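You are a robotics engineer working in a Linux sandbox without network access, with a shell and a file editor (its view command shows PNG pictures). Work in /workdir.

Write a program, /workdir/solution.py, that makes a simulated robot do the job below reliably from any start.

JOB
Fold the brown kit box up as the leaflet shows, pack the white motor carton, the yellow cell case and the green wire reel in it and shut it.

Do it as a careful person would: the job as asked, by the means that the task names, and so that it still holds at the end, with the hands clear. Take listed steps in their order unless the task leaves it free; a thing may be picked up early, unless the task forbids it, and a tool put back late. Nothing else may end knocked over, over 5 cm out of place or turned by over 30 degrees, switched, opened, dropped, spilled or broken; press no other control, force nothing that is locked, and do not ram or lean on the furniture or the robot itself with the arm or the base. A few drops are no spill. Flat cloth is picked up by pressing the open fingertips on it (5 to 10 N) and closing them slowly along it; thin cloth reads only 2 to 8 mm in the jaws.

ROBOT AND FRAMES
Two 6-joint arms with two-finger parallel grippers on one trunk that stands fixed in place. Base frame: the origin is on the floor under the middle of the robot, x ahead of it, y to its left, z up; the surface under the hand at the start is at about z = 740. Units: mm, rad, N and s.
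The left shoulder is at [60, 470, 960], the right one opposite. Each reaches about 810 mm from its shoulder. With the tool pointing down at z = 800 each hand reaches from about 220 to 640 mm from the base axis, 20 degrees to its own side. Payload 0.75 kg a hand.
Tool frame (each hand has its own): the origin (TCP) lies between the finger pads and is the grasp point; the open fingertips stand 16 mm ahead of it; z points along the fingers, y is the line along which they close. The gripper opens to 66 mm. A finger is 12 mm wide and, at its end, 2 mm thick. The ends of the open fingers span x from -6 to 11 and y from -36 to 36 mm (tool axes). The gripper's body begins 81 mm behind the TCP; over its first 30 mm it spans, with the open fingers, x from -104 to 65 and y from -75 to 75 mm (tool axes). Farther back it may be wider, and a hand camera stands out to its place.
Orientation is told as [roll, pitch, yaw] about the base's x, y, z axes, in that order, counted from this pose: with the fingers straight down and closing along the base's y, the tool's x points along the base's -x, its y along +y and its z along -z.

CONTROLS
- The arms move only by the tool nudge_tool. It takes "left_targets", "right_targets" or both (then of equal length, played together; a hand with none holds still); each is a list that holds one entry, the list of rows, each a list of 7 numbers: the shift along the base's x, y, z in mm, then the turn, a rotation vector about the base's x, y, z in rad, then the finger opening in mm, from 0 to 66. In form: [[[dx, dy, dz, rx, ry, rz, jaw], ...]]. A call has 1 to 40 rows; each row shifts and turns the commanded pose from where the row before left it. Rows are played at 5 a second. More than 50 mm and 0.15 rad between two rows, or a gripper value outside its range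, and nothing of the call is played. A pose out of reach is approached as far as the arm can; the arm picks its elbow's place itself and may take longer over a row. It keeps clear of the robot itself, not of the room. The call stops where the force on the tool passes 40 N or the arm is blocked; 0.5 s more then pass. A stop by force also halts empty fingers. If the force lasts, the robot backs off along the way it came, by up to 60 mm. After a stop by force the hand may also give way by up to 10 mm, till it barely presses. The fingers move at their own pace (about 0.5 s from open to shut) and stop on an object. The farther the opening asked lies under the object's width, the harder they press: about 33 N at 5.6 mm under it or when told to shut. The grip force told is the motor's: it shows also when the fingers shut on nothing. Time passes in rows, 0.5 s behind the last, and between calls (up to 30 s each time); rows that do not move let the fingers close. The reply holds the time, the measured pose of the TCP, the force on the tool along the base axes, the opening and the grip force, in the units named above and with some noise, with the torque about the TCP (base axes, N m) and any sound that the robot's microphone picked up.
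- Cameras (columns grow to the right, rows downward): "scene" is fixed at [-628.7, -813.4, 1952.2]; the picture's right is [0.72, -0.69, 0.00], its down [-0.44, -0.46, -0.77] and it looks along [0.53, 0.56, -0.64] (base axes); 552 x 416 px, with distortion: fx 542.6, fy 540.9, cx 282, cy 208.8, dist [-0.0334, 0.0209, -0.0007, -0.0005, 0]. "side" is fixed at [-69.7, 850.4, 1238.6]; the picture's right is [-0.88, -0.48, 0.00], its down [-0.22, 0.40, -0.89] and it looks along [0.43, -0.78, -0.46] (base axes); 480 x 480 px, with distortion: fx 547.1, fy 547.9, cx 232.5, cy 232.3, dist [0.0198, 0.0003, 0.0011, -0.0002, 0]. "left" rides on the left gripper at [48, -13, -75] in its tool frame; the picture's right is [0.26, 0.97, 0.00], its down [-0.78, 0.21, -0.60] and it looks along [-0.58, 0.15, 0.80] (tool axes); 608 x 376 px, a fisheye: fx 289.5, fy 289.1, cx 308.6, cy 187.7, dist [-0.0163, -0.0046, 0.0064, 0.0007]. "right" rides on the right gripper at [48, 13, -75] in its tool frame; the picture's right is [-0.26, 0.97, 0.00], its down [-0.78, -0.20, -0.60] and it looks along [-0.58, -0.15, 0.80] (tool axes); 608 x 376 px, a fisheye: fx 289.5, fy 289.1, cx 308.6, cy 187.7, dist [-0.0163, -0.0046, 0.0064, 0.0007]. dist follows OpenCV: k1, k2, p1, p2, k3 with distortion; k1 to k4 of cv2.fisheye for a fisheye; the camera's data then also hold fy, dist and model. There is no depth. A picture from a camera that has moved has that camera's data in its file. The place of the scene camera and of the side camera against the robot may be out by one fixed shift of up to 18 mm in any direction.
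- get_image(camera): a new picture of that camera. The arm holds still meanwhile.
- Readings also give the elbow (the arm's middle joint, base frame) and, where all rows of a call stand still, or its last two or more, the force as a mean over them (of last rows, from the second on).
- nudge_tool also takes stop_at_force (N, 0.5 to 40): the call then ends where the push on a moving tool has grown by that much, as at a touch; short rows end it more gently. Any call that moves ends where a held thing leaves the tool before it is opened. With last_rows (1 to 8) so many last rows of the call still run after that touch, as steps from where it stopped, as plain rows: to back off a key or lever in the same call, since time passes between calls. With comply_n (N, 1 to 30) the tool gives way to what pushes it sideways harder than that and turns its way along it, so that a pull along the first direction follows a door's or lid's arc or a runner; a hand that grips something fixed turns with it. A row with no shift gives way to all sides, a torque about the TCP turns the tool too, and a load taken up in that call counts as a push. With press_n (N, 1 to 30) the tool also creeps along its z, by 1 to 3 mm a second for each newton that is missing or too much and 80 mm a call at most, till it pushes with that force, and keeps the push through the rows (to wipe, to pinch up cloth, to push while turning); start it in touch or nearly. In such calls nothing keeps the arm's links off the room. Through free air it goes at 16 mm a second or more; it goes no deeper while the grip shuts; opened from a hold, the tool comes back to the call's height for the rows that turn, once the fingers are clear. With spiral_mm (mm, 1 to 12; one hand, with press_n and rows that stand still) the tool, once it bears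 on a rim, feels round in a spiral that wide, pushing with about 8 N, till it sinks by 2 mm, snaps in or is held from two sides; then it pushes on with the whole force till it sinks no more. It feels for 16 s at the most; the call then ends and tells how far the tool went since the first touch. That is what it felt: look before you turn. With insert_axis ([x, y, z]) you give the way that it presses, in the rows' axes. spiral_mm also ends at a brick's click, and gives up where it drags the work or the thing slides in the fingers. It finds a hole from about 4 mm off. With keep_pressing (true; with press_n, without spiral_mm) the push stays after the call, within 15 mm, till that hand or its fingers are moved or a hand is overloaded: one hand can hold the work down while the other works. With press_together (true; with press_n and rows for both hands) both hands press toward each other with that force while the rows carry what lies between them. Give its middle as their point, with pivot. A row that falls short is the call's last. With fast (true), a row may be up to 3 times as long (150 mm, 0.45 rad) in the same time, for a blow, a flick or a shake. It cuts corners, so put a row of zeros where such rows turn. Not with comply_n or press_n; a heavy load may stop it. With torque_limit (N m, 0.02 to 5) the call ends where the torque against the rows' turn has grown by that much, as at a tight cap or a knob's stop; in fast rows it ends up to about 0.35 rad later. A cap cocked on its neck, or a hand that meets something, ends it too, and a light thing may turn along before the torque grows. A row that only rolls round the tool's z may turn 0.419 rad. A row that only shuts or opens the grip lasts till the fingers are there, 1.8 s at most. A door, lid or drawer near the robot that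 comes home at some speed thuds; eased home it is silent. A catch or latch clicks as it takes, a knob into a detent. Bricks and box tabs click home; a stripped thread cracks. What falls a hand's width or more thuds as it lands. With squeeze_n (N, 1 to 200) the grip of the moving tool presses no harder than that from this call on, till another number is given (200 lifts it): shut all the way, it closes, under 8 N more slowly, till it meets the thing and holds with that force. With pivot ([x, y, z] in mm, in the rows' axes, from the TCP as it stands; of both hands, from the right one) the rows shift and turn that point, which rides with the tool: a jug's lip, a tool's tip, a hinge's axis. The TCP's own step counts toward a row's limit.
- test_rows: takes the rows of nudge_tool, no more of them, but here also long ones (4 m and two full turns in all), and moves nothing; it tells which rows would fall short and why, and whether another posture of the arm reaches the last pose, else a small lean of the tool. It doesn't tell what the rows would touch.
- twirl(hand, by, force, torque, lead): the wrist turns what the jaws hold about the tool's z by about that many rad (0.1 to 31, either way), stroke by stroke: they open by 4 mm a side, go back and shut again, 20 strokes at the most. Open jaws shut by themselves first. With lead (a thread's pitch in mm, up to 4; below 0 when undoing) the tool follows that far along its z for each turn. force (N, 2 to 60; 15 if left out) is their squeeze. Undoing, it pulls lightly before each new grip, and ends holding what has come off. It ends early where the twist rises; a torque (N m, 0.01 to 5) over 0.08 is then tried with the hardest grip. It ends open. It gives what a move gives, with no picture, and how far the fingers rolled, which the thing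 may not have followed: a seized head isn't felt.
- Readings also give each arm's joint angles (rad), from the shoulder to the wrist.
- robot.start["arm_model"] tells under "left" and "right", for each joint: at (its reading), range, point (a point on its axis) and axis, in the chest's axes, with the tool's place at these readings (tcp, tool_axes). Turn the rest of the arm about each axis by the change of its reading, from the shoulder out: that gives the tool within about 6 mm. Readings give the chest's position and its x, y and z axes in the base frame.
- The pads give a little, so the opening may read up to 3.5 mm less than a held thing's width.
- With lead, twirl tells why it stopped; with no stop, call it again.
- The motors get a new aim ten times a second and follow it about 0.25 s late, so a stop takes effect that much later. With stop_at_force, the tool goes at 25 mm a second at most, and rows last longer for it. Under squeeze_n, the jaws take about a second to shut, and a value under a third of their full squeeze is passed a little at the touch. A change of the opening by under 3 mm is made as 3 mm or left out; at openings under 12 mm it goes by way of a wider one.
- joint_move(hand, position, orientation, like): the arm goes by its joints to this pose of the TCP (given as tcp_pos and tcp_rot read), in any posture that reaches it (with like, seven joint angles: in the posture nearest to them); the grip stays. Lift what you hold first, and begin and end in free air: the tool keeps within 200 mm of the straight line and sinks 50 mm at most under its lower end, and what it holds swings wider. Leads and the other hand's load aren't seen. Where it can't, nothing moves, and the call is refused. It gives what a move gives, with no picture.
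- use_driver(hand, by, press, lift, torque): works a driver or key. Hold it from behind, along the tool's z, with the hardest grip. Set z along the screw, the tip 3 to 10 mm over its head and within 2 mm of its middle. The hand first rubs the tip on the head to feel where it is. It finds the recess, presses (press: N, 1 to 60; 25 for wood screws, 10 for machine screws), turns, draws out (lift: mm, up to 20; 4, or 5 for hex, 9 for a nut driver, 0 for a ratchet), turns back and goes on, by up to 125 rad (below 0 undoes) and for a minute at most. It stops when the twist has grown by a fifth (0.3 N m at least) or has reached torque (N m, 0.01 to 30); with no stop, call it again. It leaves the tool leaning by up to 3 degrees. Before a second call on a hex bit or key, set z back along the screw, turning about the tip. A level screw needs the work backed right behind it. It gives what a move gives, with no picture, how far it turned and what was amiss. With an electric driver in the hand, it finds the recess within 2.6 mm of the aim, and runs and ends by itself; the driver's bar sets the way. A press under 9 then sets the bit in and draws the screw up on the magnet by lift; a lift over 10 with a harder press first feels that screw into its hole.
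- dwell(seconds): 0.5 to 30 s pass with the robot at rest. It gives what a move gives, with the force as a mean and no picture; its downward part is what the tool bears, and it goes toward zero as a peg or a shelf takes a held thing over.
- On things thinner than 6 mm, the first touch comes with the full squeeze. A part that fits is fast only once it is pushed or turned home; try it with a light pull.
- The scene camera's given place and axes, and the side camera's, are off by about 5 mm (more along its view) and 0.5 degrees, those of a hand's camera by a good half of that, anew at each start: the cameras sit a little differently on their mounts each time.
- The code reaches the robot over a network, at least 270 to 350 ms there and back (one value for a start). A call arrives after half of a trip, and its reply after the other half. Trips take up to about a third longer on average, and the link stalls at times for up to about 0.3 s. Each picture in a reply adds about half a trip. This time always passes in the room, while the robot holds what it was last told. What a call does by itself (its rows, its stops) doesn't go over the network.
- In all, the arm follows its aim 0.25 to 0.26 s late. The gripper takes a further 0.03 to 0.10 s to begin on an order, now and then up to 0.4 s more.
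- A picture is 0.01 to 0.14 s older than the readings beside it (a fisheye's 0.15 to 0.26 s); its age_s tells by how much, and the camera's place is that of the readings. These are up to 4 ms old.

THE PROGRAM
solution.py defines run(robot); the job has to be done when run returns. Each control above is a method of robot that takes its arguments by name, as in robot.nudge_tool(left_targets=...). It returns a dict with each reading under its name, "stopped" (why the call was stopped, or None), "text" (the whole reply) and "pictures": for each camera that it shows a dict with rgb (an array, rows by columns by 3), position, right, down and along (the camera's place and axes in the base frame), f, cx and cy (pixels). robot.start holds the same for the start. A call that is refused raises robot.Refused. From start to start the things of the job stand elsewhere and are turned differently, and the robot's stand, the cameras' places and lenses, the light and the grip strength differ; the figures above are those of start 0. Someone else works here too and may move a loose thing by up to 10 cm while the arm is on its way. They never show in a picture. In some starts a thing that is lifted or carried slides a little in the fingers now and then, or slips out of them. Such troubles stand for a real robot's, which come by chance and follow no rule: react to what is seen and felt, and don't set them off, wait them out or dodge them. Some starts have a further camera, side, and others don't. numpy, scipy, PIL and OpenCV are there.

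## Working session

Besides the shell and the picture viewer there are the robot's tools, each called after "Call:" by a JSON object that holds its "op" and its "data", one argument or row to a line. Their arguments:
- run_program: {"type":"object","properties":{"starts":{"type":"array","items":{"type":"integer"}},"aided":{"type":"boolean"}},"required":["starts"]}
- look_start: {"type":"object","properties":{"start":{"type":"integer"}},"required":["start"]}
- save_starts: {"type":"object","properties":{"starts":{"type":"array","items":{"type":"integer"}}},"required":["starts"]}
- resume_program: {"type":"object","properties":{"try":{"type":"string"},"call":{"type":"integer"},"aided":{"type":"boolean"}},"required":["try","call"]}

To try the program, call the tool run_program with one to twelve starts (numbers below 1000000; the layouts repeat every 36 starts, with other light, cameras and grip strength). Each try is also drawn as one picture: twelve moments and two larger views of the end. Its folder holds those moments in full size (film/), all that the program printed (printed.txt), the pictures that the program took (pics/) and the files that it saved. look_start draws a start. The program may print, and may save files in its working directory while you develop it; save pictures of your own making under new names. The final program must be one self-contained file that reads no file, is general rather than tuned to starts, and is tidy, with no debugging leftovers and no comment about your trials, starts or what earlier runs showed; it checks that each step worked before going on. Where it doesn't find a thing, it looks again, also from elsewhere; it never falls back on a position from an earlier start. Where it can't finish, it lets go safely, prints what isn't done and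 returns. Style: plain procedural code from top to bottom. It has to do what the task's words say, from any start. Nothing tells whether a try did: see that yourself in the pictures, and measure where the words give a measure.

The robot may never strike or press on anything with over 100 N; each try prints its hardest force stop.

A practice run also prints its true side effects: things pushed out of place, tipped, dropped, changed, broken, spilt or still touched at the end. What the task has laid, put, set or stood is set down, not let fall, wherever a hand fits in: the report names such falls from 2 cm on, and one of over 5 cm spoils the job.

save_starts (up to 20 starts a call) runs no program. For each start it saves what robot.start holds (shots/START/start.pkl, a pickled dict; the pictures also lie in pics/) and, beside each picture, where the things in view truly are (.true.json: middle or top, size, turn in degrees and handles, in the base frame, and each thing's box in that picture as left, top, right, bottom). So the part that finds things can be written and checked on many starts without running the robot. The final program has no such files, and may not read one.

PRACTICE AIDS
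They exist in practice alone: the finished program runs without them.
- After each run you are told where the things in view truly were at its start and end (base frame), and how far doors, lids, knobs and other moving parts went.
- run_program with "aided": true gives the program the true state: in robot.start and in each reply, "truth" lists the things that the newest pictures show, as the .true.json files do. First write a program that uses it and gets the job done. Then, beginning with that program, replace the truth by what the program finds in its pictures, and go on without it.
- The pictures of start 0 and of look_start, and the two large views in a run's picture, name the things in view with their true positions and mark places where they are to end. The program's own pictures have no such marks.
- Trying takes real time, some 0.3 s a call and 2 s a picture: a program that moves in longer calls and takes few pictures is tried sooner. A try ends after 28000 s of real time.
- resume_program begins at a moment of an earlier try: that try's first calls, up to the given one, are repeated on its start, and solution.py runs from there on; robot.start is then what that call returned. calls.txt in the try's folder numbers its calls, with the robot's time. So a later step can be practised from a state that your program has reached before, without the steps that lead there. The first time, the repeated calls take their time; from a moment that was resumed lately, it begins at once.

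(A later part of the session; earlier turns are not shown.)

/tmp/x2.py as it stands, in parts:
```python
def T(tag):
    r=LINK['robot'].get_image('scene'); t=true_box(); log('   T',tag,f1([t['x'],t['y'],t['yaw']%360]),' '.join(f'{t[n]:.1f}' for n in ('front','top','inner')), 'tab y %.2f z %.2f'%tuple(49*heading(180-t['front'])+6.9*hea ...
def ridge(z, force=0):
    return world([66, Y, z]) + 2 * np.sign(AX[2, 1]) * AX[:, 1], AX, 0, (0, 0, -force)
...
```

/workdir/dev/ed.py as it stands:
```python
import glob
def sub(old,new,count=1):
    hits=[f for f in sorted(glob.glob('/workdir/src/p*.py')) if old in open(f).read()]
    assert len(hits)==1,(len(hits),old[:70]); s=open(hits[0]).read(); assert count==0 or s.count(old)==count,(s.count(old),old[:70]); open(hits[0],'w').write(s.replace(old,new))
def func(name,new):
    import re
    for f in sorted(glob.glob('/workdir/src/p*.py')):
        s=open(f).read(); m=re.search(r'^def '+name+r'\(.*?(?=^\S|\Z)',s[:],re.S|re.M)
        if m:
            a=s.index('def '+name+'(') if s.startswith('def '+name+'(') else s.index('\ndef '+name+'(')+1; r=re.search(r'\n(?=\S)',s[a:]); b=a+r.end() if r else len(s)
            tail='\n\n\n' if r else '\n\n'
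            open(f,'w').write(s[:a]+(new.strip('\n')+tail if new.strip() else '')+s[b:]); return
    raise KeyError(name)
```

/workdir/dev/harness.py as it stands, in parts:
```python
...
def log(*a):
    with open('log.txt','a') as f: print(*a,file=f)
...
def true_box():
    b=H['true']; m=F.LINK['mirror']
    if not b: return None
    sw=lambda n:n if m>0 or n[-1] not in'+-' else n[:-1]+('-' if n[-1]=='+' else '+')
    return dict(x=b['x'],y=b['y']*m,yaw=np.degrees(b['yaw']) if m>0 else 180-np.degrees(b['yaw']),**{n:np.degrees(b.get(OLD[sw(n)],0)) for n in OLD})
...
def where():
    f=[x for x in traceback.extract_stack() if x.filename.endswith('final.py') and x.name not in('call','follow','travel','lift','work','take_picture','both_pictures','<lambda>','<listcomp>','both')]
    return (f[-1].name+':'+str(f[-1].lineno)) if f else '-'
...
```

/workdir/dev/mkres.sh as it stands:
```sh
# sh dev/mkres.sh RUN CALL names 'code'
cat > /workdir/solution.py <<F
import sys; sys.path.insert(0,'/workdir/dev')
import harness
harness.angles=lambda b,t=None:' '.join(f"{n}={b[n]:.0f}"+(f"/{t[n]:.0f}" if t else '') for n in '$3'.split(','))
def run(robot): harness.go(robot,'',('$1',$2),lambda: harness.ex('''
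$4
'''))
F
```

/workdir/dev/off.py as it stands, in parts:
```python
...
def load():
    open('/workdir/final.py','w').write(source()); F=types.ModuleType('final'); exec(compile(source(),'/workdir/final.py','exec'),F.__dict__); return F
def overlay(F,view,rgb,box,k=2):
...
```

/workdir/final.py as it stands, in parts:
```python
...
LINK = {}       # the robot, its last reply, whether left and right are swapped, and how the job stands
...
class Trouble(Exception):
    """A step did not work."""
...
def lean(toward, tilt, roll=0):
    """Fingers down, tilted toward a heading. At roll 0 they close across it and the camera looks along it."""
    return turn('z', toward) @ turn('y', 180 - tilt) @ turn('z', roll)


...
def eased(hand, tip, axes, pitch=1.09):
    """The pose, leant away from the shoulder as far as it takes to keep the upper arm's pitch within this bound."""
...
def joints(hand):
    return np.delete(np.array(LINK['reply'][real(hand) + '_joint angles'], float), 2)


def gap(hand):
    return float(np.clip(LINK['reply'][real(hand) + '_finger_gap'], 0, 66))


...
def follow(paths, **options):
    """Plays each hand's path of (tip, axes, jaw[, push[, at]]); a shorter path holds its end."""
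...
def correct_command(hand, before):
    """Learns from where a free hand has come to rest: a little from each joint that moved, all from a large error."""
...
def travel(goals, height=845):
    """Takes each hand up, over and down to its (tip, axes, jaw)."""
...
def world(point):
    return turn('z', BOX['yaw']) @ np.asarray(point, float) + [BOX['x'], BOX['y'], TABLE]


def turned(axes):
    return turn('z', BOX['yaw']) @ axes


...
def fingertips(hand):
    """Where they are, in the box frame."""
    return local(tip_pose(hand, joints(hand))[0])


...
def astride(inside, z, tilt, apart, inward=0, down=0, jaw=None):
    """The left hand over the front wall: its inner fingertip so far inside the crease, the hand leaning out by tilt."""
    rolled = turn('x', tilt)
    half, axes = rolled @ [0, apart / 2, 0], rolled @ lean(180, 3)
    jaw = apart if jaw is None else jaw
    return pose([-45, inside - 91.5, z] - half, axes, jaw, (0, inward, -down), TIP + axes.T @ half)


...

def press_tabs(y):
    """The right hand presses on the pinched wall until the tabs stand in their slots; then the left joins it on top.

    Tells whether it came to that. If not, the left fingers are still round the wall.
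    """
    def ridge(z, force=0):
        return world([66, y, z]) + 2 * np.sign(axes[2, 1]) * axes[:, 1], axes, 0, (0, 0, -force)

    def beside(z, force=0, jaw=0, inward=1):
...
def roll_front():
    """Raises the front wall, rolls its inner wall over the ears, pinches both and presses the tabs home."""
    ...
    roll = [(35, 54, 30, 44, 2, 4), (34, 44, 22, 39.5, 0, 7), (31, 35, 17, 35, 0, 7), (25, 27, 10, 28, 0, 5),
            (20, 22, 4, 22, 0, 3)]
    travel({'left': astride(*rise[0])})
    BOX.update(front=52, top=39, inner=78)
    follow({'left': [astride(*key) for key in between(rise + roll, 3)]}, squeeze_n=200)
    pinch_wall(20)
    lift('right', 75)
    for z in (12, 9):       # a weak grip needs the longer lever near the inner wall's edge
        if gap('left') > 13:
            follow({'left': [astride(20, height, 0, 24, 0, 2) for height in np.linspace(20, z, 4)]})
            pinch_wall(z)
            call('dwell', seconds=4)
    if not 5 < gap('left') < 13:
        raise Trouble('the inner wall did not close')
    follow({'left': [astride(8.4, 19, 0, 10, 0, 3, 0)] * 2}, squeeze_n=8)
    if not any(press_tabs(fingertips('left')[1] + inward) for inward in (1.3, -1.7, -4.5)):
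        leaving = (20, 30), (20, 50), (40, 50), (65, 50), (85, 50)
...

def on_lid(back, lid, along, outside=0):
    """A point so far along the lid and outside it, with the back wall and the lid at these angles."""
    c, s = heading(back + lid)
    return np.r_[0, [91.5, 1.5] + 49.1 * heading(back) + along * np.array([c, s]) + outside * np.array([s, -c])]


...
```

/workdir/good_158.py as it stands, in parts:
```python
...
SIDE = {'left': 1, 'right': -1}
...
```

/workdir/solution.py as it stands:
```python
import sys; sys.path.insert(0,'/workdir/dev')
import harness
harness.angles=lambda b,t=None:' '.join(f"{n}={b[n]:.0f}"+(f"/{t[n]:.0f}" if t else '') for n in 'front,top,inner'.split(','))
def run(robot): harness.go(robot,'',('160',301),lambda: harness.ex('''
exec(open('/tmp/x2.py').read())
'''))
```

Call:
{"op": "resume_program", "data": {
  "try": "160_start148",
  "call": 301,
  "aided": true
}}

```text
start 148: the program ran to its end; ended at 669 s after 49 calls; force stops 0; side effects: kit box front is still touched; kit box roll is still touched; kit box inner is still touched; picture: runs/171_start148/film.png
truly, at the start (base frame, mm): brown kit box middle [450.0, 220.0, 741.0], turned 176.0 degrees; white motor carton middle [589.0, 501.0, 755.0], turned 64.0 degrees; brown kit box inside top [450.0, 218.0, 743.0], turned 176.0 degrees; yellow cell case middle [436.0, -302.0, 751.0], turned 157.0 degrees; green wire reel middle [413.0, 469.0, 754.0], turned 18.0 degrees; brown kit box right lid wing middle [332.0, -3.0, 741.0], turned to 0.0 degrees (shut 90.0, open 0.0); brown kit box right back ear middle [331.0, 112.0, 741.0], turned to 0.0 degrees (shut 90.0, open 0.0); brown kit box lid middle [433.0, -7.0, 741.0], turned to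 0.0 degrees (shut 90.0, open 0.0); brown kit box right front ear middle [348.0, 345.0, 741.0], turned to -0.0 degrees (shut 90.0, open 0.0); brown kit box inner wall middle [462.0, 391.0, 741.0], turned to 0.0 degrees (shut 90.0, open 0.0); brown kit box wall top middle [460.0, 363.0, 741.0], turned to -0.0 degrees (shut 90.0, open 0.0); brown kit box back wall middle [441.0, 104.0, 741.0], turned to -0.0 degrees (shut 90.0, open 0.0); brown kit box lid flap middle [425.0, -113.0, 741.0], turned to 0.0 degrees (shut 90.0, open 0.0); brown kit box front wall middle [458.0, 336.0, 741.0], turned to -0.0 degrees (shut 90.0, open 0.0); brown kit box right side middle [339.0, 228.0, 741.0], turned to 0.0 degrees (shut 90.0, open 0.0); brown kit box left lid wing middle [534.0, -18.0, 741.0], turned to 0.0 degrees (shut 90.0, open 0.0)
truly, at the end (base frame, mm): brown kit box middle [450.0, 50.0, 742.0], turned -176.0 degrees; white motor carton middle [589.0, 501.0, 755.0], turned 64.0 degrees; brown kit box inside top [450.0, 49.0, 743.0], turned -176.0 degrees; yellow cell case middle [438.0, -385.0, 751.0], turned -179.0 degrees; green wire reel middle [406.0, 495.0, 754.0], turned 18.0 degrees; brown kit box left front ear middle [501.0, 142.0, 765.0], turned to 89.9 degrees (shut 90.0, open 0.0); brown kit box front wall middle [444.0, 142.0, 766.0], turned to 90.4 degrees (shut 90.0, open 0.0); brown kit box inner wall middle [444.0, 135.0, 767.0], turned to 96.9 degrees (shut 90.0, open 0.0); brown kit box right front ear middle [387.0, 135.0, 765.0], turned to 89.9 degrees (shut 90.0, open 0.0); brown kit box wall top middle [444.0, 138.0, 791.0], turned to 83.6 degrees (shut 90.0, open 0.0); brown kit box right side middle [364.0, 45.0, 766.0], turned to 91.2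 degrees (shut 90.0, open 0.0); brown kit box left side middle [535.0, 56.0, 766.0], turned to 91.5 degrees (shut 90.0, open 0.0); brown kit box left back ear middle [513.0, -35.0, 765.0], turned to 88.0 degrees (shut 90.0, open 0.0); brown kit box right back ear middle [397.0, -43.0, 765.0], turned to 87.5 degrees (shut 90.0, open 0.0); brown kit box back wall middle [457.0, -66.0, 742.0], turned to -0.1 degrees (shut 90.0, open 0.0); brown kit box lid middle [464.0, -176.0, 742.0], turned to 0.1 degrees (shut 90.0, open 0.0)
truly, parts that move: brown kit box right lid wing turns from 90 (shut) to 0 (open) degrees: 0 at the start, 0 to 0.1 on the way, 0.1 at the end; brown kit box right back ear turns from 90 (shut) to 0 (open) degrees: 0 at the start, 0 to 87.8 on the way, 87.5 at the end; brown kit box lid turns from 90 (shut) to 0 (open) degrees: 0 at the start, -0.2 to 0.2 on the way, 0.1 at the end; brown kit box right front ear turns from 90 (shut) to 0 (open) degrees: -0 at the start, -0 to 90.1 on the way, 89.9 at the end; brown kit box inner wall turns from 90 (shut) to 0 (open) degrees: 0 at the start, 0 to 139.7 on the way, 96.9 at the end; brown kit box wall top turns from 90 (shut) to 0 (open) degrees: -0 at the start, -0 to 83.6 on the way, 83.6 at the end; brown kit box back wall turns from 90 (shut) to 0 (open) degrees: -0 at the start, -0.8 to 0.2 on the way, -0.1 at the end; brown kit box lid flap turns from 90 (shut) to 0 (open) degrees: 0 at the start, 0 to 0.3 on the way, 0.3 at the end
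trouble in
```

```bash
cd /workdir; grep -v " go " $(ls -d runs/* | tail -1)/log.txt | sed 's/r\[[^]]*\]//g; s/d\[[^]]*\]//g' | cut -c1-160 | tail -n +12
```

```text
330 <module>:2 l [-46.2 -85.9 12.4]   F[2 -3 6] g24.2  
332 pinch_wall:1040 l [-46.6 -89.5 10.6]   F[-6 5 -3] g9.5  
335 <module>:2 l [-44.0 -92.5 12.4]   F[0 0 -4] g8.6  
   T pinched [447.2 51.6 183.0] 90.5 58.8 120.6 tab y 6.45 z 3.92 
340 <module>:2 l [-44.7 -91.3 14.5]   F[-3 2 -5] g8.6 | r [66.5 -91.5 54.2]   F[5 13 17] g0.0  
   T 16 [449.2 50.5 183.6] 90.5 59.9 119.5 tab y 6.51 z 3.81 
343 <module>:2 l [-45.4 -91.8 8.7]   F[-1 1 10] g8.8 | r [65.4 -91.0 52.6]   F[3 6 22] g0.0  
   T r24 [449.6 50.4 183.6] 90.4 67.3 112.6 tab y 6.47 z 3.02 
346 <module>:2 l [-45.4 -91.8 8.4]   F[-1 1 8] g8.8 | r [65.5 -91.0 51.5]   F[-1 -0 30] g0.0  
   T r28 [449.6 50.4 183.6] 90.0 70.5 109.6 tab y 6.42 z 2.70 
349 <module>:2 l [-45.2 -91.5 7.9]   F[-1 1 5] g8.9 | r [65.8 -90.0 49.7]   F[2 7 33] g0.0  ['heard: click, click']
   T r31 [449.5 50.4 183.6] 90.4 82.7 97.8 tab y 6.43 z 1.23 click, click
TROUBLE in
wall 46 t 667.9
```

```bash
cd /workdir; cat > /tmp/body.py <<'E'
def both(f,j,tag,z=17,n=3,d=0,**o):
    follow({'right': [ridge(52, f)]*n, 'left': [astride(yc, z, 0, 0, 0, d, j)]},**o); T(tag)
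    if true_box()['top']>80: raise Trouble('in')
follow({'right': [ridge(*key) for key in ((53, 12), (55, 4), (60,), (68,), (78,))], 'left': [astride(8.4, 19, 0, 10, jaw=15)]})
for hand in SIDE: correct_command(hand, joints(hand))
Y=fingertips('left')[1]+2
travel({'right': ridge(72)}, 812)
follow({'right': [ridge(*key) for key in ((66,), (62,), (58,), (56, 4), (55, 8), (54, 12), (53, 16))], 'left': [astride(8.4, 19, 0, 10, 0, 3, 0)]}, squeeze_n=8)
for f in (24,28,31):
    follow({'right': [ridge(52, f-k) for k in (3,1,0)], 'left': [astride(8.4, 17, 0, 10, 0, 10, 0)]}); T('r%d'%f)
    if true_box()['top']>80: raise Trouble('in')
yc=fingertips('left')[1]+91.5
for sq in (8,14):
    both(31,12,'r31 j12',n=4)
    both(31,0,'r31 j0 sq%d'%sq,n=6,d=6,squeeze_n=sq)
both(31,20,'r31 j20',n=4)
follow({'left': [astride(yc, z, 0, 0, jaw=j) for z,j in ((18,20),(22,20),(35,20),(50,20),(62,20),(62,0),(62,0),(62,0))], 'right': [ridge(52, 28)]}); T('up')
yc+=yc-91.5-fingertips('left')[1]
follow({'left': [astride(yc+3, z, 0, 0, 0, f) for z,f in ((58,0),(56,4),(54,8),(53,12))], 'right': [ridge(52, 28)]}); T('l12')
for f in (17,22,26):
    follow({'left': [astride(yc+3, 52, 0, 0, 0, f-k) for k in (2,0)], 'right': [ridge(52, 28)]}); T('l%d'%f)
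E
python /tmp/mk.py; sh dev/mkres.sh 160 301 front,top,inner "exec(open('/tmp/x2.py').read())"
```

```text
(no output)
```

Call:
{"op": "resume_program", "data": {
  "try": "160_start148",
  "call": 301,
  "aided": true
}}

```text
start 148: the program ran to its end; ended at 641 s after 25 calls; force stops 0; side effects: kit box is still touched; kit box front is still touched; kit box inner is still touched; picture: runs/172_start148/film.png
truly, at the start (base frame, mm): brown kit box middle [450.0, 220.0, 741.0], turned 176.0 degrees; white motor carton middle [589.0, 501.0, 755.0], turned 64.0 degrees; brown kit box inside top [450.0, 218.0, 743.0], turned 176.0 degrees; yellow cell case middle [436.0, -302.0, 751.0], turned 157.0 degrees; green wire reel middle [413.0, 469.0, 754.0], turned 18.0 degrees; brown kit box right lid wing middle [332.0, -3.0, 741.0], turned to 0.0 degrees (shut 90.0, open 0.0); brown kit box right back ear middle [331.0, 112.0, 741.0], turned to 0.0 degrees (shut 90.0, open 0.0); brown kit box lid middle [433.0, -7.0, 741.0], turned to 0.0 degrees (shut 90.0, open 0.0); brown kit box right front ear middle [348.0, 345.0, 741.0], turned to -0.0 degrees (shut 90.0, open 0.0); brown kit box inner wall middle [462.0, 391.0, 741.0], turned to 0.0 degrees (shut 90.0, open 0.0); brown kit box wall top middle [460.0, 363.0, 741.0], turned to -0.0 degrees (shut 90.0, open 0.0); brown kit box back wall middle [441.0, 104.0, 741.0], turned to -0.0 degrees (shut 90.0, open 0.0); brown kit box lid flap middle [425.0, -113.0, 741.0], turned to 0.0 degrees (shut 90.0, open 0.0); brown kit box front wall middle [458.0, 336.0, 741.0], turned to -0.0 degrees (shut 90.0, open 0.0); brown kit box right side middle [339.0, 228.0, 741.0], turned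 to 0.0 degrees (shut 90.0, open 0.0); brown kit box left lid wing middle [534.0, -18.0, 741.0], turned to 0.0 degrees (shut 90.0, open 0.0)
truly, at the end (base frame, mm): brown kit box middle [450.0, 47.0, 746.0], turned -179.0 degrees; white motor carton middle [589.0, 501.0, 755.0], turned 64.0 degrees; brown kit box inside top [450.0, 46.0, 748.0], turned -179.0 degrees; yellow cell case middle [438.0, -385.0, 751.0], turned -179.0 degrees; green wire reel middle [406.0, 495.0, 754.0], turned 18.0 degrees; brown kit box left front ear middle [505.0, 135.0, 774.0], turned to 90.2 degrees (shut 90.0, open 0.0); brown kit box inner wall middle [449.0, 126.0, 782.0], turned to 133.5 degrees (shut 90.0, open 0.0); brown kit box front wall middle [448.0, 137.0, 776.0], turned to 90.6 degrees (shut 90.0, open 0.0); brown kit box wall top middle [448.0, 134.0, 803.0], turned to 29.3 degrees (shut 90.0, open 0.0); brown kit box right back ear middle [393.0, -44.0, 765.0], turned to 87.7 degrees (shut 90.0, open 0.0); brown kit box left back ear middle [510.0, -42.0, 765.0], turned to 88.3 degrees (shut 90.0, open 0.0); brown kit box back wall middle [452.0, -69.0, 741.0], turned to 3.0 degrees (shut 90.0, open 0.0); brown kit box right side middle [364.0, 44.0, 771.0], turned to 91.8 degrees (shut 90.0, open 0.0); brown kit box left side middle [536.0, 48.0, 771.0], turned to 91.9 degrees (shut 90.0, open 0.0); brown kit box right front ear middle [392.0, 133.0, 774.0], turned to 90.2 degrees (shut 90.0, open 0.0); brown kit box lid middle [454.0, -180.0, 741.0], turned to -0.0 degrees (shut 90.0, open 0.0)
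truly, parts that move: brown kit box right lid wing turns from 90 (shut) to 0 (open) degrees: 0 at the start, 0 to 0.1 on the way, 0.1 at the end; brown kit box right back ear turns from 90 (shut) to 0 (open) degrees: 0 at the start, 0 to 87.8 on the way, 87.7 at the end; brown kit box lid turns from 90 (shut) to 0 (open) degrees: 0 at the start, -0.3 to 0 on the way, -0 at the end; brown kit box right front ear turns from 90 (shut) to 0 (open) degrees: -0 at the start, -0 to 90.2 on the way, 90.2 at the end; brown kit box inner wall turns from 90 (shut) to 0 (open) degrees: 0 at the start, 0 to 140.1 on the way, 133.5 at the end; brown kit box wall top turns from 90 (shut) to 0 (open) degrees: -0 at the start, -0 to 29.3 on the way, 29.3 at the end; brown kit box back wall turns from 90 (shut) to 0 (open) degrees: -0 at the start, -0 to 3 on the way, 3 at the end; brown kit box lid flap turns from 90 (shut) to 0 (open) degrees: 0 at the start, 0 to 0.3 on the way, 0.3 at the end
trouble the robot has eased off
```

```bash
cd /workdir; grep -v " go " $(ls -d runs/* | tail -1)/log.txt | sed 's/r\[[^]]*\]//g; s/d\[[^]]*\]//g' | cut -c1-160 | tail -n +14; cp good_158.py solution.py
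```

```text
(no output)
```

```bash
cd /workdir; grep -v " go " runs/172_start148/log.txt | sed 's/r\[[^]]*\]//g; s/d\[[^]]*\]//g' | cut -c1-200 | tail -n 8; sh dev/mkres.sh 160 301 front,top,inner "exec(open('/tmp/x2.py').read())"
```

```text
314 start_flap:953 l [0.9 -161.1 17.2]   F[7 -22 15] g50.5  
316 start_flap:959 l [-1.9 -170.9 30.7]   F[-7 7 -4] g65.6  
320 <module>:2 l [-44.9 -76.1 37.9]   F[6 -6 5] g42.4  
322 <module>:2 l [-44.6 -76.7 24.1]   F[-0 0 2] g23.3 stopped in row 11 (left hand): the held thing left the tool; the commanded pose is now the 
324 <module>:2 l [-46.4 -80.4 22.9]   F[2 0 8] g19.0 | r [-3.3 27.1 2.1]   F[14 15 26] g0.0  
326 pinch_wall:1040 l [-48.2 -82.3 27.8]   F[-3 3 -5] g16.6  
TROUBLE the robot has eased off
wall 30 t 640.5
```

Call:
{"op": "resume_program", "data": {
  "try": "160_start148",
  "call": 301,
  "aided": true
}}

```text
start 148: the program ran to its end; ended at 676 s after 55 calls; force stops 0; side effects: kit box front is still touched; kit box roll is still touched; kit box inner is still touched; picture: runs/173_start148/film.png
truly, at the start (base frame, mm): brown kit box middle [450.0, 220.0, 741.0], turned 176.0 degrees; white motor carton middle [589.0, 501.0, 755.0], turned 64.0 degrees; brown kit box inside top [450.0, 218.0, 743.0], turned 176.0 degrees; yellow cell case middle [436.0, -302.0, 751.0], turned 157.0 degrees; green wire reel middle [413.0, 469.0, 754.0], turned 18.0 degrees; brown kit box right lid wing middle [332.0, -3.0, 741.0], turned to 0.0 degrees (shut 90.0, open 0.0); brown kit box right back ear middle [331.0, 112.0, 741.0], turned to 0.0 degrees (shut 90.0, open 0.0); brown kit box lid middle [433.0, -7.0, 741.0], turned to 0.0 degrees (shut 90.0, open 0.0); brown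 kit box right front ear middle [348.0, 345.0, 741.0], turned to -0.0 degrees (shut 90.0, open 0.0); brown kit box inner wall middle [462.0, 391.0, 741.0], turned to 0.0 degrees (shut 90.0, open 0.0); brown kit box wall top middle [460.0, 363.0, 741.0], turned to -0.0 degrees (shut 90.0, open 0.0); brown kit box back wall middle [441.0, 104.0, 741.0], turned to -0.0 degrees (shut 90.0, open 0.0); brown kit box lid flap middle [425.0, -113.0, 741.0], turned to 0.0 degrees (shut 90.0, open 0.0); brown kit box front wall middle [458.0, 336.0, 741.0], turned to -0.0 degrees (shut 90.0, open 0.0); brown kit box right side middle [339.0, 228.0, 741.0], turned to 0.0 degrees (shut 90.0, open 0.0); brown kit box left lid wing middle [534.0, -18.0, 741.0], turned to 0.0 degrees (shut 90.0, open 0.0)
truly, at the end (base frame, mm): brown kit box middle [451.0, 48.0, 742.0], turned -176.0 degrees; white motor carton middle [589.0, 501.0, 755.0], turned 64.0 degrees; brown kit box inside top [451.0, 47.0, 743.0], turned -176.0 degrees; yellow cell case middle [438.0, -385.0, 751.0], turned -179.0 degrees; green wire reel middle [406.0, 495.0, 754.0], turned 18.0 degrees; brown kit box left front ear middle [501.0, 140.0, 765.0], turned to 89.9 degrees (shut 90.0, open 0.0); brown kit box inner wall middle [445.0, 133.0, 767.0], turned to 94.5 degrees (shut 90.0, open 0.0); brown kit box front wall middle [444.0, 139.0, 766.0], turned to 90.5 degrees (shut 90.0, open 0.0); brown kit box wall top middle [445.0, 136.0, 791.0], turned to 86.1 degrees (shut 90.0, open 0.0); brown kit box right front ear middle [388.0, 132.0, 765.0], turned to 89.9 degrees (shut 90.0, open 0.0); brown kit box right side middle [365.0, 42.0, 766.0], turned to 91.3 degrees (shut 90.0, open 0.0); brown kit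 box left side middle [536.0, 54.0, 766.0], turned to 91.5 degrees (shut 90.0, open 0.0); brown kit box right back ear middle [399.0, -45.0, 766.0], turned to 87.5 degrees (shut 90.0, open 0.0); brown kit box left back ear middle [515.0, -37.0, 766.0], turned to 88.0 degrees (shut 90.0, open 0.0); brown kit box back wall middle [459.0, -68.0, 742.0], turned to -0.3 degrees (shut 90.0, open 0.0); brown kit box lid middle [467.0, -178.0, 742.0], turned to -0.0 degrees (shut 90.0, open 0.0)
truly, parts that move: brown kit box right lid wing turns from 90 (shut) to 0 (open) degrees: 0 at the start, 0 to 0.1 on the way, 0.1 at the end; brown kit box right back ear turns from 90 (shut) to 0 (open) degrees: 0 at the start, 0 to 87.8 on the way, 87.5 at the end; brown kit box lid turns from 90 (shut) to 0 (open) degrees: 0 at the start, -0.2 to 0.1 on the way, -0 at the end; brown kit box right front ear turns from 90 (shut) to 0 (open) degrees: -0 at the start, -0 to 90.2 on the way, 89.9 at the end; brown kit box inner wall turns from 90 (shut) to 0 (open) degrees: 0 at the start, 0 to 140.5 on the way, 94.5 at the end; brown kit box wall top turns from 90 (shut) to 0 (open) degrees: -0 at the start, -0 to 86.1 on the way, 86.1 at the end; brown kit box back wall turns from 90 (shut) to 0 (open) degrees: -0 at the start, -0.9 to 0.4 on the way, -0.3 at the end; brown kit box lid flap turns from 90 (shut) to 0 (open) degrees: 0 at the start, 0 to 0.3 on the way, 0.3 at the end
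trouble in
```

```bash
cd /workdir; grep -v " go " $(ls -d runs/* | tail -1)/log.txt | sed 's/r\[[^]]*\]//g; s/d\[[^]]*\]//g' | cut -c1-160 | tail -n +10; cp good_158.py solution.py
```

```text
326 pinch_wall:1040 l [-44.5 -83.7 22.0]   F[-1 5 -0] g15.5  
328 <module>:2 r [0.6 23.8 76.9]   F[-1 -2 -5] g0.0  
330 <module>:2 l [-46.2 -86.4 13.0]   F[4 -6 7] g22.7  
332 pinch_wall:1040 l [-47.2 -87.8 12.5]   F[-9 9 -2] g12.4  
335 <module>:2 l [-43.7 -91.8 12.9]   F[-1 1 -4] g8.6  
   T pinched [448.1 50.6 182.9] 90.6 58.6 120.7 tab y 6.52 z 3.93 
340 <module>:2 l [-45.4 -91.2 15.3]   F[-2 1 -5] g8.6 | r [65.9 -90.6 53.6]   F[5 12 16] g0.0  
   T 16 [450.1 49.8 183.5] 90.5 59.8 119.7 tab y 6.42 z 3.82 
343 <module>:2 l [-45.7 -90.9 16.4]   F[-5 4 -0] g15.5 | r [64.4 -91.4 83.3]   F[1 1 -4] g0.0  
347 <module>:2 l [-45.2 -89.4 16.2]   F[-2 1 2] g9.4 | r [63.1 -87.8 53.3]   F[-1 -2 19] g0.0  
349 <module>:2 l [-45.1 -89.6 13.8]   F[-2 0 9] g8.9 | r [62.6 -86.9 52.2]   F[6 14 25] g0.0  
   T r24 [450.8 47.9 183.9] 90.0 69.6 110.4 tab y 6.47 z 2.81 
352 <module>:2 l [-45.1 -89.6 12.7]   F[-2 -0 9] g8.9 | r [63.3 -88.0 51.9]   F[-3 -4 32] g0.0  
   T r28 [450.7 48.1 183.9] 89.9 71.2 108.9 tab y 6.44 z 2.63 
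355 <module>:2 l [-45.1 -89.6 11.7]   F[-3 1 5] g9.0 | r [62.7 -85.8 49.3]   F[5 13 33] g0.0  ['heard: click, click']
   T r31 [450.8 48.2 184.1] 90.4 85.7 94.9 tab y 6.38 z 0.88 click, click
TROUBLE in
wall 50 t 675.1
```

```bash
cd /workdir; cat > /tmp/body.py <<'E'
def chk(tag):
    T(tag)
    if true_box()['top']>80 and true_box()['inner']+true_box()['top']>178: raise Trouble('in')
for f in (24,28):
    follow({'right': [ridge(52, f-k) for k in (3,1,0)], 'left': [astride(8.4, 17, 0, 10, 0, 10, 0)]})
chk('r28')
yc=fingertips('left')[1]+91.5
follow({'left': [astride(yc, z, 0, 0, jaw=j) for z,j in ((17,12),(17,12),(18,20),(22,20),(35,20),(50,20),(62,20),(62,0),(62,0),(62,0))], 'right': [ridge(52, 29)]}); chk('up')
yc+=yc-91.5-fingertips('left')[1]
follow({'left': [astride(yc+3, z, 0, 0, 0, f) for z,f in ((58,0),(56,4),(54,8),(53,12))]}); chk('l12')
for f in (17,22,26):
    follow({'left': [astride(yc+3, 52, 0, 0, 0, f-k) for k in (2,0)]}); chk('l%d'%f)
E
python /tmp/mk.py; sh dev/mkres.sh 160 301 front,top,inner "exec(open('/tmp/x2.py').read())"; cat > /tmp/show.sh <<'E'
cd /workdir; grep -v " go " $(ls -d runs/* | tail -1)/log.txt | sed 's/r\[[^]]*\]//g; s/d\[[^]]*\]//g' | cut -c1-160 | sed -n '/T pinched/,$p'
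E
```

```text
(no output)
```

Call:
{"op": "resume_program", "data": {
  "try": "160_start148",
  "call": 301,
  "aided": true
}}

```text
start 148: the program ran to its end; ended at 678 s after 58 calls; force stops 0; side effects: kit box roll is still touched; kit box inner is still touched; picture: runs/174_start148/film.png
truly, at the start (base frame, mm): brown kit box middle [450.0, 220.0, 741.0], turned 176.0 degrees; white motor carton middle [589.0, 501.0, 755.0], turned 64.0 degrees; brown kit box inside top [450.0, 218.0, 743.0], turned 176.0 degrees; yellow cell case middle [436.0, -302.0, 751.0], turned 157.0 degrees; green wire reel middle [413.0, 469.0, 754.0], turned 18.0 degrees; brown kit box right lid wing middle [332.0, -3.0, 741.0], turned to 0.0 degrees (shut 90.0, open 0.0); brown kit box right back ear middle [331.0, 112.0, 741.0], turned to 0.0 degrees (shut 90.0, open 0.0); brown kit box lid middle [433.0, -7.0, 741.0], turned to 0.0 degrees (shut 90.0, open 0.0); brown kit box right front ear middle [348.0, 345.0, 741.0], turned to -0.0 degrees (shut 90.0, open 0.0); brown kit box inner wall middle [462.0, 391.0, 741.0], turned to 0.0 degrees (shut 90.0, open 0.0); brown kit box wall top middle [460.0, 363.0, 741.0], turned to -0.0 degrees (shut 90.0, open 0.0); brown kit box back wall middle [441.0, 104.0, 741.0], turned to -0.0 degrees (shut 90.0, open 0.0); brown kit box lid flap middle [425.0, -113.0, 741.0], turned to 0.0 degrees (shut 90.0, open 0.0); brown kit box front wall middle [458.0, 336.0, 741.0], turned to -0.0 degrees (shut 90.0, open 0.0); brown kit box right side middle [339.0, 228.0, 741.0], turned to 0.0 degrees (shut 90.0, open 0.0); brown kit box left lid wing middle [534.0, -18.0, 741.0], turned to 0.0 degrees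 (shut 90.0, open 0.0)
truly, at the end (base frame, mm): brown kit box middle [451.0, 51.0, 741.0], turned -176.0 degrees; white motor carton middle [589.0, 501.0, 755.0], turned 64.0 degrees; brown kit box inside top [451.0, 49.0, 743.0], turned -176.0 degrees; yellow cell case middle [438.0, -385.0, 751.0], turned -179.0 degrees; green wire reel middle [406.0, 495.0, 754.0], turned 18.0 degrees; brown kit box wall top middle [445.0, 139.0, 792.0], turned to 69.9 degrees (shut 90.0, open 0.0); brown kit box left front ear middle [501.0, 143.0, 765.0], turned to 89.6 degrees (shut 90.0, open 0.0); brown kit box right front ear middle [389.0, 135.0, 765.0], turned to 89.6 degrees (shut 90.0, open 0.0); brown kit box inner wall middle [445.0, 135.0, 769.0], turned to 108.1 degrees (shut 90.0, open 0.0); brown kit box front wall middle [445.0, 142.0, 766.0], turned to 89.8 degrees (shut 90.0, open 0.0); brown kit box right side middle [365.0, 45.0, 766.0], turned to 91.4 degrees (shut 90.0, open 0.0); brown kit box left side middle [537.0, 57.0, 766.0], turned to 91.7 degrees (shut 90.0, open 0.0); brown kit box right back ear middle [399.0, -42.0, 765.0], turned to 87.4 degrees (shut 90.0, open 0.0); brown kit box left back ear middle [515.0, -34.0, 765.0], turned to 88.0 degrees (shut 90.0, open 0.0); brown kit box back wall middle [459.0, -65.0, 742.0], turned to -0.0 degrees (shut 90.0, open 0.0); brown kit box right lid wing middle [366.0, -186.0, 742.0], turned to 0.2 degrees (shut 90.0, open 0.0)
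truly, parts that move: brown kit box right lid wing turns from 90 (shut) to 0 (open) degrees: 0 at the start, 0 to 0.2 on the way, 0.2 at the end; brown kit box right back ear turns from 90 (shut) to 0 (open) degrees: 0 at the start, 0 to 87.8 on the way, 87.4 at the end; brown kit box lid turns from 90 (shut) to 0 (open) degrees: 0 at the start, -0.3 to 0.1 on the way, -0 at the end; brown kit box right front ear turns from 90 (shut) to 0 (open) degrees: -0 at the start, -0 to 90.2 on the way, 89.6 at the end; brown kit box inner wall turns from 90 (shut) to 0 (open) degrees: 0 at the start, 0 to 140.3 on the way, 108.1 at the end; brown kit box wall top turns from 90 (shut) to 0 (open) degrees: -0 at the start, -0 to 70 on the way, 69.9 at the end; brown kit box back wall turns from 90 (shut) to 0 (open) degrees: -0 at the start, -1.1 to 0.3 on the way, -0 at the end; brown kit box lid flap turns from 90 (shut) to 0 (open) degrees: 0 at the start, 0 to 0.3 on the way, 0.3 at the end
```

```bash
cd /workdir; sh /tmp/show.sh; sh dev/mkres.sh 160 297 front,top,inner "exec(open('/tmp/x2.py').read())"
```

```text
   T pinched [449.1 49.6 183.0] 90.6 58.5 120.7 tab y 6.60 z 3.94 
338 <module>:2 l [-46.5 -90.2 15.9]   F[-3 3 -4] g8.6 | r [67.2 -90.1 54.3]   F[2 4 18] g0.0  
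   T 16 [449.1 49.5 183.0] 90.5 60.0 119.5 tab y 6.43 z 3.80 
341 <module>:2 l [-47.0 -92.3 9.8]   F[2 -2 5] g8.6 | r [64.6 -89.2 52.2]   F[3 10 23] g0.0  
343 <module>:2 l [-46.8 -92.5 9.7]   F[1 -2 4] g8.8 | r [64.7 -89.1 50.9]   F[-5 -8 31] g0.0  
   T r28 [451.3 51.0 183.9] 90.2 67.9 112.1 tab y 6.40 z 2.97 
346 <module>:2 l [-47.9 -93.6 65.4]   F[-5 3 -4] g0.0 | r [64.8 -89.5 51.3]   F[-6 -8 34] g0.0  
   T up [451.4 51.1 184.0] 89.8 70.0 108.1 tab y 8.09 z 2.81 
349 <module>:2 l [-45.3 -88.9 51.6]   F[-0 -0 14] g0.0  
   T l12 [451.4 51.1 184.0] 89.8 69.8 108.2 tab y 8.16 z 2.84 
352 <module>:2 l [-44.5 -89.0 51.0]   F[1 -2 21] g0.0  
   T l17 [451.3 51.1 184.0] 89.8 69.8 108.2 tab y 8.16 z 2.84 
355 <module>:2 l [-44.5 -89.0 51.0]   F[5 -6 24] g0.0  
   T l22 [451.1 51.0 184.0] 89.8 69.8 108.2 tab y 8.16 z 2.84 
358 <module>:2 l [-44.9 -88.7 51.8]   F[10 -9 27] g0.0  
   T l26 [451.0 50.9 183.9] 89.8 69.9 108.1 tab y 8.17 z 2.83 
wall 51 t 677.5
```

Call:
{"op": "resume_program", "data": {
  "try": "160_start140",
  "call": 297,
  "aided": true
}}

```text
start 140: the program ran to its end; ended at 648 s after 48 calls; force stops 0; side effects: kit box roll is still touched; picture: runs/175_start140/film.png
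truly, at the start (base frame, mm): brown kit box middle [326.0, 74.0, 741.0], turned -168.0 degrees; white motor carton middle [499.0, 311.0, 755.0], turned -75.0 degrees; brown kit box inside top [326.0, 72.0, 743.0], turned -168.0 degrees; yellow cell case middle [384.0, -451.0, 751.0], turned 110.0 degrees; green wire reel middle [309.0, 411.0, 754.0], turned 113.0 degrees; brown kit box left front ear middle [411.0, 211.0, 741.0], turned to -0.0 degrees (shut 90.0, open 0.0); brown kit box inner wall middle [291.0, 242.0, 741.0], turned to 0.0 degrees (shut 90.0, open 0.0); brown kit box wall top middle [297.0, 215.0, 741.0], turned to -0.0 degrees (shut 90.0, open 0.0); brown kit box front wall middle [302.0, 188.0, 741.0], turned to -0.0 degrees (shut 90.0, open 0.0); brown kit box right back ear middle [240.0, -62.0, 741.0], turned to 0.0 degrees (shut 90.0, open 0.0); brown kit box back wall middle [349.0, -40.0, 741.0], turned to -0.0 degrees (shut 90.0, open 0.0); brown kit box right lid wing middle [273.0, -172.0, 741.0], turned to 0.0 degrees (shut 90.0, open 0.0); brown kit box right side middle [217.0, 51.0, 741.0], turned to 0.0 degrees (shut 90.0, open 0.0); brown kit box lid middle [371.0, -149.0, 741.0], turned to 0.0 degrees (shut 90.0, open 0.0); brown kit box left side middle [435.0, 96.0, 741.0], turned to 0.0 degrees (shut 90.0, open 0.0); brown kit box left back ear middle [458.0, -18.0, 741.0], turned to 0.0 degrees (shut 90.0, open 0.0)
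truly, at the end (base frame, mm): brown kit box middle [438.0, 48.0, 742.0], turned -177.0 degrees; white motor carton middle [496.0, 373.0, 755.0], turned 0.0 degrees; brown kit box inside top [438.0, 47.0, 743.0], turned -177.0 degrees; yellow cell case middle [384.0, -451.0, 751.0], turned 110.0 degrees; green wire reel middle [309.0, 411.0, 754.0], turned 113.0 degrees; brown kit box right front ear middle [377.0, 134.0, 765.0], turned to 89.8 degrees (shut 90.0, open 0.0); brown kit box wall top middle [433.0, 136.0, 790.0], turned to 90.9 degrees (shut 90.0, open 0.0); brown kit box left front ear middle [490.0, 140.0, 765.0], turned to 89.8 degrees (shut 90.0, open 0.0); brown kit box front wall middle [433.0, 140.0, 766.0], turned to 90.3 degrees (shut 90.0, open 0.0); brown kit box inner wall middle [434.0, 133.0, 766.0], turned to 89.7 degrees (shut 90.0, open 0.0); brown kit box right side middle [352.0, 44.0, 766.0], turned to 91.6 degrees (shut 90.0, open 0.0); brown kit box left side middle [524.0, 53.0, 767.0], turned to 91.5 degrees (shut 90.0, open 0.0); brown kit box right back ear middle [384.0, -44.0, 766.0], turned to 87.7 degrees (shut 90.0, open 0.0); brown kit box left back ear middle [501.0, -38.0, 766.0], turned to 87.8 degrees (shut 90.0, open 0.0); box leaflet middle [676.0, 100.0, 873.0], turned -89.0 degrees; brown kit box back wall middle [444.0, -68.0, 742.0], turned to -0.4 degrees (shut 90.0, open 0.0)
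truly, parts that move: brown kit box left front ear turns from 90 (shut) to 0 (open) degrees: -0 at the start, -0 to 90.2 on the way, 89.8 at the end; brown kit box inner wall turns from 90 (shut) to 0 (open) degrees: 0 at the start, 0 to 139.7 on the way, 89.7 at the end; brown kit box wall top turns from 90 (shut) to 0 (open) degrees: -0 at the start, -0 to 90.9 on the way, 90.9 at the end; brown kit box front wall turns from 90 (shut) to 0 (open) degrees: -0 at the start, -1 to 90.7 on the way, 90.3 at the end; brown kit box right back ear turns from 90 (shut) to 0 (open) degrees: 0 at the start, 0 to 88.1 on the way, 87.7 at the end; brown kit box back wall turns from 90 (shut) to 0 (open) degrees: -0 at the start, -1.1 to 0.2 on the way, -0.4 at the end; brown kit box right lid wing turns from 90 (shut) to 0 (open) degrees: 0 at the start, 0 to 0.2 on the way, 0.2 at the end; brown kit box right side turns from 90 (shut) to 0 (open) degrees: 0 at the start, 0 to 91.6 on the way, 91.6 at the end
trouble in
```

```bash
cd /workdir; sh /tmp/show.sh; cp good_158.py solution.py
```

```text
   T pinched [436.4 47.0 181.7] 90.6 58.5 120.7 tab y 6.60 z 3.94 
336 <module>:2 l [-44.7 -90.5 14.8]   F[-5 5 -6] g8.6 | r [67.0 -89.7 54.9]   F[3 6 19] g0.0  
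   T 16 [436.9 46.9 182.1] 90.5 60.0 119.5 tab y 6.43 z 3.80 
339 <module>:2 l [-43.5 -92.4 8.4]   F[3 -3 8] g8.8 | r [66.5 -89.9 53.4]   F[1 7 30] g0.0  
341 <module>:2 l [-43.6 -92.8 7.9]   F[5 -3 9] g8.8 | r [66.2 -89.3 53.7]   F[3 11 28] g0.0  
   T r28 [438.0 48.4 183.0] 90.0 70.6 109.5 tab y 6.42 z 2.69 
344 <module>:2 l [-46.3 -93.3 64.0]   F[-2 1 -4] g0.0 | r [66.8 -88.7 50.9]   F[2 7 34] g0.0  ['heard: click, click']
   T up [438.0 48.5 183.0] 90.3 90.9 89.7 tab y 6.39 z 0.26 click, click
TROUBLE in
wall 41 t 647.6
```

```bash
cd /workdir; cp dev/src_cand158/p*.py src/; cat > /tmp/e.py <<'E'
from ed import *
func('press_tabs','''
def press_tabs(y):
    """The left hand holds the front wall closed and the right presses on its top. Tells whether the tabs went home.

    The pinch leads the tabs to their slots but also brakes them, so it opens in turns while the press goes on.
    """
    def ridge(z, force=0):
        return world([66, y, z]) + 2 * np.sign(axes[2, 1]) * axes[:, 1], axes, 0, (0, 0, -force)

    axes, home = eased('right', world([66, y, 52]), turned(lean(225, 32, -90)), 1.0)[1], False
    pinching = [astride(8.4, 17, 0, 10, 0, 10, 0)]
    opening = [astride(8.4, 17, 0, 10, 0, 0, jaw) for jaw in (12, 12, 15, 15)]
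    travel({'right': ridge(72)}, 812)
    follow({'right': [ridge(*key) for key in ((66,), (62,), (58,), (56, 4), (55, 8), (54, 12), (53, 16))],
            'left': [astride(8.4, 19, 0, 10, 0, 3, 0)]}, squeeze_n=8)
    top = fingertips('right')[2]
    try:
        for forces, left in (((21, 23, 24), pinching), ((25, 27, 28), pinching), ((28, 30, 31), pinching),
                             ((31,), opening), ((28, 28, 28, 29, 30, 31), pinching), ((32,), opening)):
            if 'click' not in LINK['heard'] and fingertips('right')[2] > 46:
                follow({'right': [ridge(52, force) for force in forces], 'left': left})
        entered = 'click' in LINK['heard'] or 46 < fingertips('right')[2] < top - 2.8
        follow({'left': opening, 'right': [ridge(52, 24)]})
        if entered:
            follow({'right': [ridge(51, force) for force in (23, 26, 28, 28, 28)]})
            home = True
    except Trouble as why:
        print(f'pressing the tabs home: {why}')
    follow({'right': [ridge(*key) for key in ((53, 12), (55, 4), (60,), (68,), (78,))],
            'left': [astride(8.4, 19, 0, 10, jaw=15)]})
    for hand in SIDE:
        correct_command(hand, joints(hand))
    return home
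''')
E
cd dev; PYTHONPATH=. python /tmp/e.py; python -c "import off; off.load()"; cd ..; awk 'length>120' final.py; diff final.py good_158.py; cat > /tmp/x3.py <<'E'
import re
s=open('/workdir/final.py').read()
a=s.index('def press_tabs'); b=s.index('def on_lid')
s=s[a:b].replace("((28, 30, 31), pinching),\n","\n").replace("if gap('left') > 13:","if gap('left') > 13 or z == 12:")
exec(compile(s,'final.py','exec'))
roll_front(); T('end')
E
sh dev/mkres.sh 160 301 front,top,inner "exec(open('/tmp/x3.py').read())"; cat > /tmp/show.sh <<'E'
cd /workdir; grep -v " go " $(ls -d runs/* | tail -1)/log.txt | sed 's/r\[[^]]*\]//g; s/d\[[^]]*\]//g' | cut -c1-150 | sed -n '/press_tabs/,$p'
E
```

```text
1044,1047c1044
<     """The left hand holds the front wall closed and the right presses on its top. Tells whether the tabs went home.
< 
<     The pinch leads the tabs to their slots but also brakes them, so it opens in turns while the press goes on.
<     """
---
>     """The left hand holds the front wall closed and the right presses on its top. Tells whether the tabs went home."""
1052,1053d1048
<     pinching = [astride(8.4, 17, 0, 10, 0, 10, 0)]
<     opening = [astride(8.4, 17, 0, 10, 0, 0, jaw) for jaw in (12, 12, 15, 15)]
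1059,1060c1054
<         for forces, left in (((21, 23, 24), pinching), ((25, 27, 28), pinching), ((28, 30, 31), pinching),
<                              ((31,), opening), ((28, 28, 28, 29, 30, 31), pinching), ((32,), opening)):
---
>         for force in (24, 28, 31, 33):
1062c1056,1057
<                 follow({'right': [ridge(52, force) for force in forces], 'left': left})
---
>                 follow({'right': [ridge(52, force - less) for less in (3, 1, 0)],
>                         'left': [astride(8.4, 17, 0, 10, 0, 10, 0)]})
1064,1065c1059,1060
<         follow({'left': opening, 'right': [ridge(52, 24)]})
<         if entered:
---
>         follow({'left': [astride(8.4, 17, 0, 10, 0, 0, jaw) for jaw in (0, 12, 12, 15, 15)], 'right': [ridge(52, 24)]})
>         if entered:     # the tabs go all the way only once the wall is let go
```

Call:
{"op": "resume_program", "data": {
  "try": "160_start148",
  "call": 301,
  "aided": true
}}

```text
start 148: the program ran to its end; ended at 744 s after 111 calls; force stops 0; side effects: none; picture: runs/176_start148/film.png
truly, at the start (base frame, mm): brown kit box middle [450.0, 220.0, 741.0], turned 176.0 degrees; white motor carton middle [589.0, 501.0, 755.0], turned 64.0 degrees; brown kit box inside top [450.0, 218.0, 743.0], turned 176.0 degrees; yellow cell case middle [436.0, -302.0, 751.0], turned 157.0 degrees; green wire reel middle [413.0, 469.0, 754.0], turned 18.0 degrees; brown kit box right lid wing middle [332.0, -3.0, 741.0], turned to 0.0 degrees (shut 90.0, open 0.0); brown kit box right back ear middle [331.0, 112.0, 741.0], turned to 0.0 degrees (shut 90.0, open 0.0); brown kit box lid middle [433.0, -7.0, 741.0], turned to 0.0 degrees (shut 90.0, open 0.0); brown kit box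 right front ear middle [348.0, 345.0, 741.0], turned to -0.0 degrees (shut 90.0, open 0.0); brown kit box inner wall middle [462.0, 391.0, 741.0], turned to 0.0 degrees (shut 90.0, open 0.0); brown kit box wall top middle [460.0, 363.0, 741.0], turned to -0.0 degrees (shut 90.0, open 0.0); brown kit box back wall middle [441.0, 104.0, 741.0], turned to -0.0 degrees (shut 90.0, open 0.0); brown kit box lid flap middle [425.0, -113.0, 741.0], turned to 0.0 degrees (shut 90.0, open 0.0); brown kit box front wall middle [458.0, 336.0, 741.0], turned to -0.0 degrees (shut 90.0, open 0.0); brown kit box right side middle [339.0, 228.0, 741.0], turned to 0.0 degrees (shut 90.0, open 0.0); brown kit box left lid wing middle [534.0, -18.0, 741.0], turned to 0.0 degrees (shut 90.0, open 0.0)
truly, at the end (base frame, mm): brown kit box middle [448.0, 49.0, 741.0], turned -177.0 degrees; white motor carton middle [589.0, 501.0, 755.0], turned 64.0 degrees; brown kit box inside top [448.0, 48.0, 743.0], turned -177.0 degrees; yellow cell case middle [438.0, -385.0, 751.0], turned -179.0 degrees; green wire reel middle [406.0, 495.0, 754.0], turned 18.0 degrees; brown kit box inner wall middle [442.0, 147.0, 790.0], turned to 80.5 degrees (shut 90.0, open 0.0); brown kit box wall top middle [441.0, 171.0, 784.0], turned to 40.1 degrees (shut 90.0, open 0.0); brown kit box left front ear middle [499.0, 141.0, 765.0], turned to 88.5 degrees (shut 90.0, open 0.0); brown kit box front wall middle [442.0, 156.0, 761.0], turned to 52.3 degrees (shut 90.0, open 0.0); brown kit box right front ear middle [386.0, 135.0, 765.0], turned to 88.5 degrees (shut 90.0, open 0.0); brown kit box left side middle [533.0, 54.0, 766.0], turned to 91.7 degrees (shut 90.0, open 0.0); brown kit box right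 side middle [362.0, 45.0, 766.0], turned to 91.7 degrees (shut 90.0, open 0.0); brown kit box left back ear middle [511.0, -36.0, 765.0], turned to 87.7 degrees (shut 90.0, open 0.0); brown kit box right back ear middle [395.0, -43.0, 765.0], turned to 87.2 degrees (shut 90.0, open 0.0); brown kit box back wall middle [454.0, -67.0, 742.0], turned to 0.0 degrees (shut 90.0, open 0.0); box leaflet middle [815.0, 114.0, 873.0], turned -90.0 degrees
truly, parts that move: brown kit box right lid wing turns from 90 (shut) to 0 (open) degrees: 0 at the start, 0 to 0.2 on the way, 0.2 at the end; brown kit box right back ear turns from 90 (shut) to 0 (open) degrees: 0 at the start, 0 to 87.8 on the way, 87.2 at the end; brown kit box lid turns from 90 (shut) to 0 (open) degrees: 0 at the start, -0.9 to 0.2 on the way, 0 at the end; brown kit box right front ear turns from 90 (shut) to 0 (open) degrees: -0 at the start, -0 to 90.2 on the way, 88.5 at the end; brown kit box inner wall turns from 90 (shut) to 0 (open) degrees: 0 at the start, 0 to 140.1 on the way, 80.5 at the end; brown kit box wall top turns from 90 (shut) to 0 (open) degrees: -0 at the start, -0 to 70.6 on the way, 40.1 at the end; brown kit box back wall turns from 90 (shut) to 0 (open) degrees: -0 at the start, -1.9 to 0.3 on the way, 0 at the end; brown kit box lid flap turns from 90 (shut) to 0 (open) degrees: 0 at the start, 0 to 0.3 on the way, 0.3 at the end
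```

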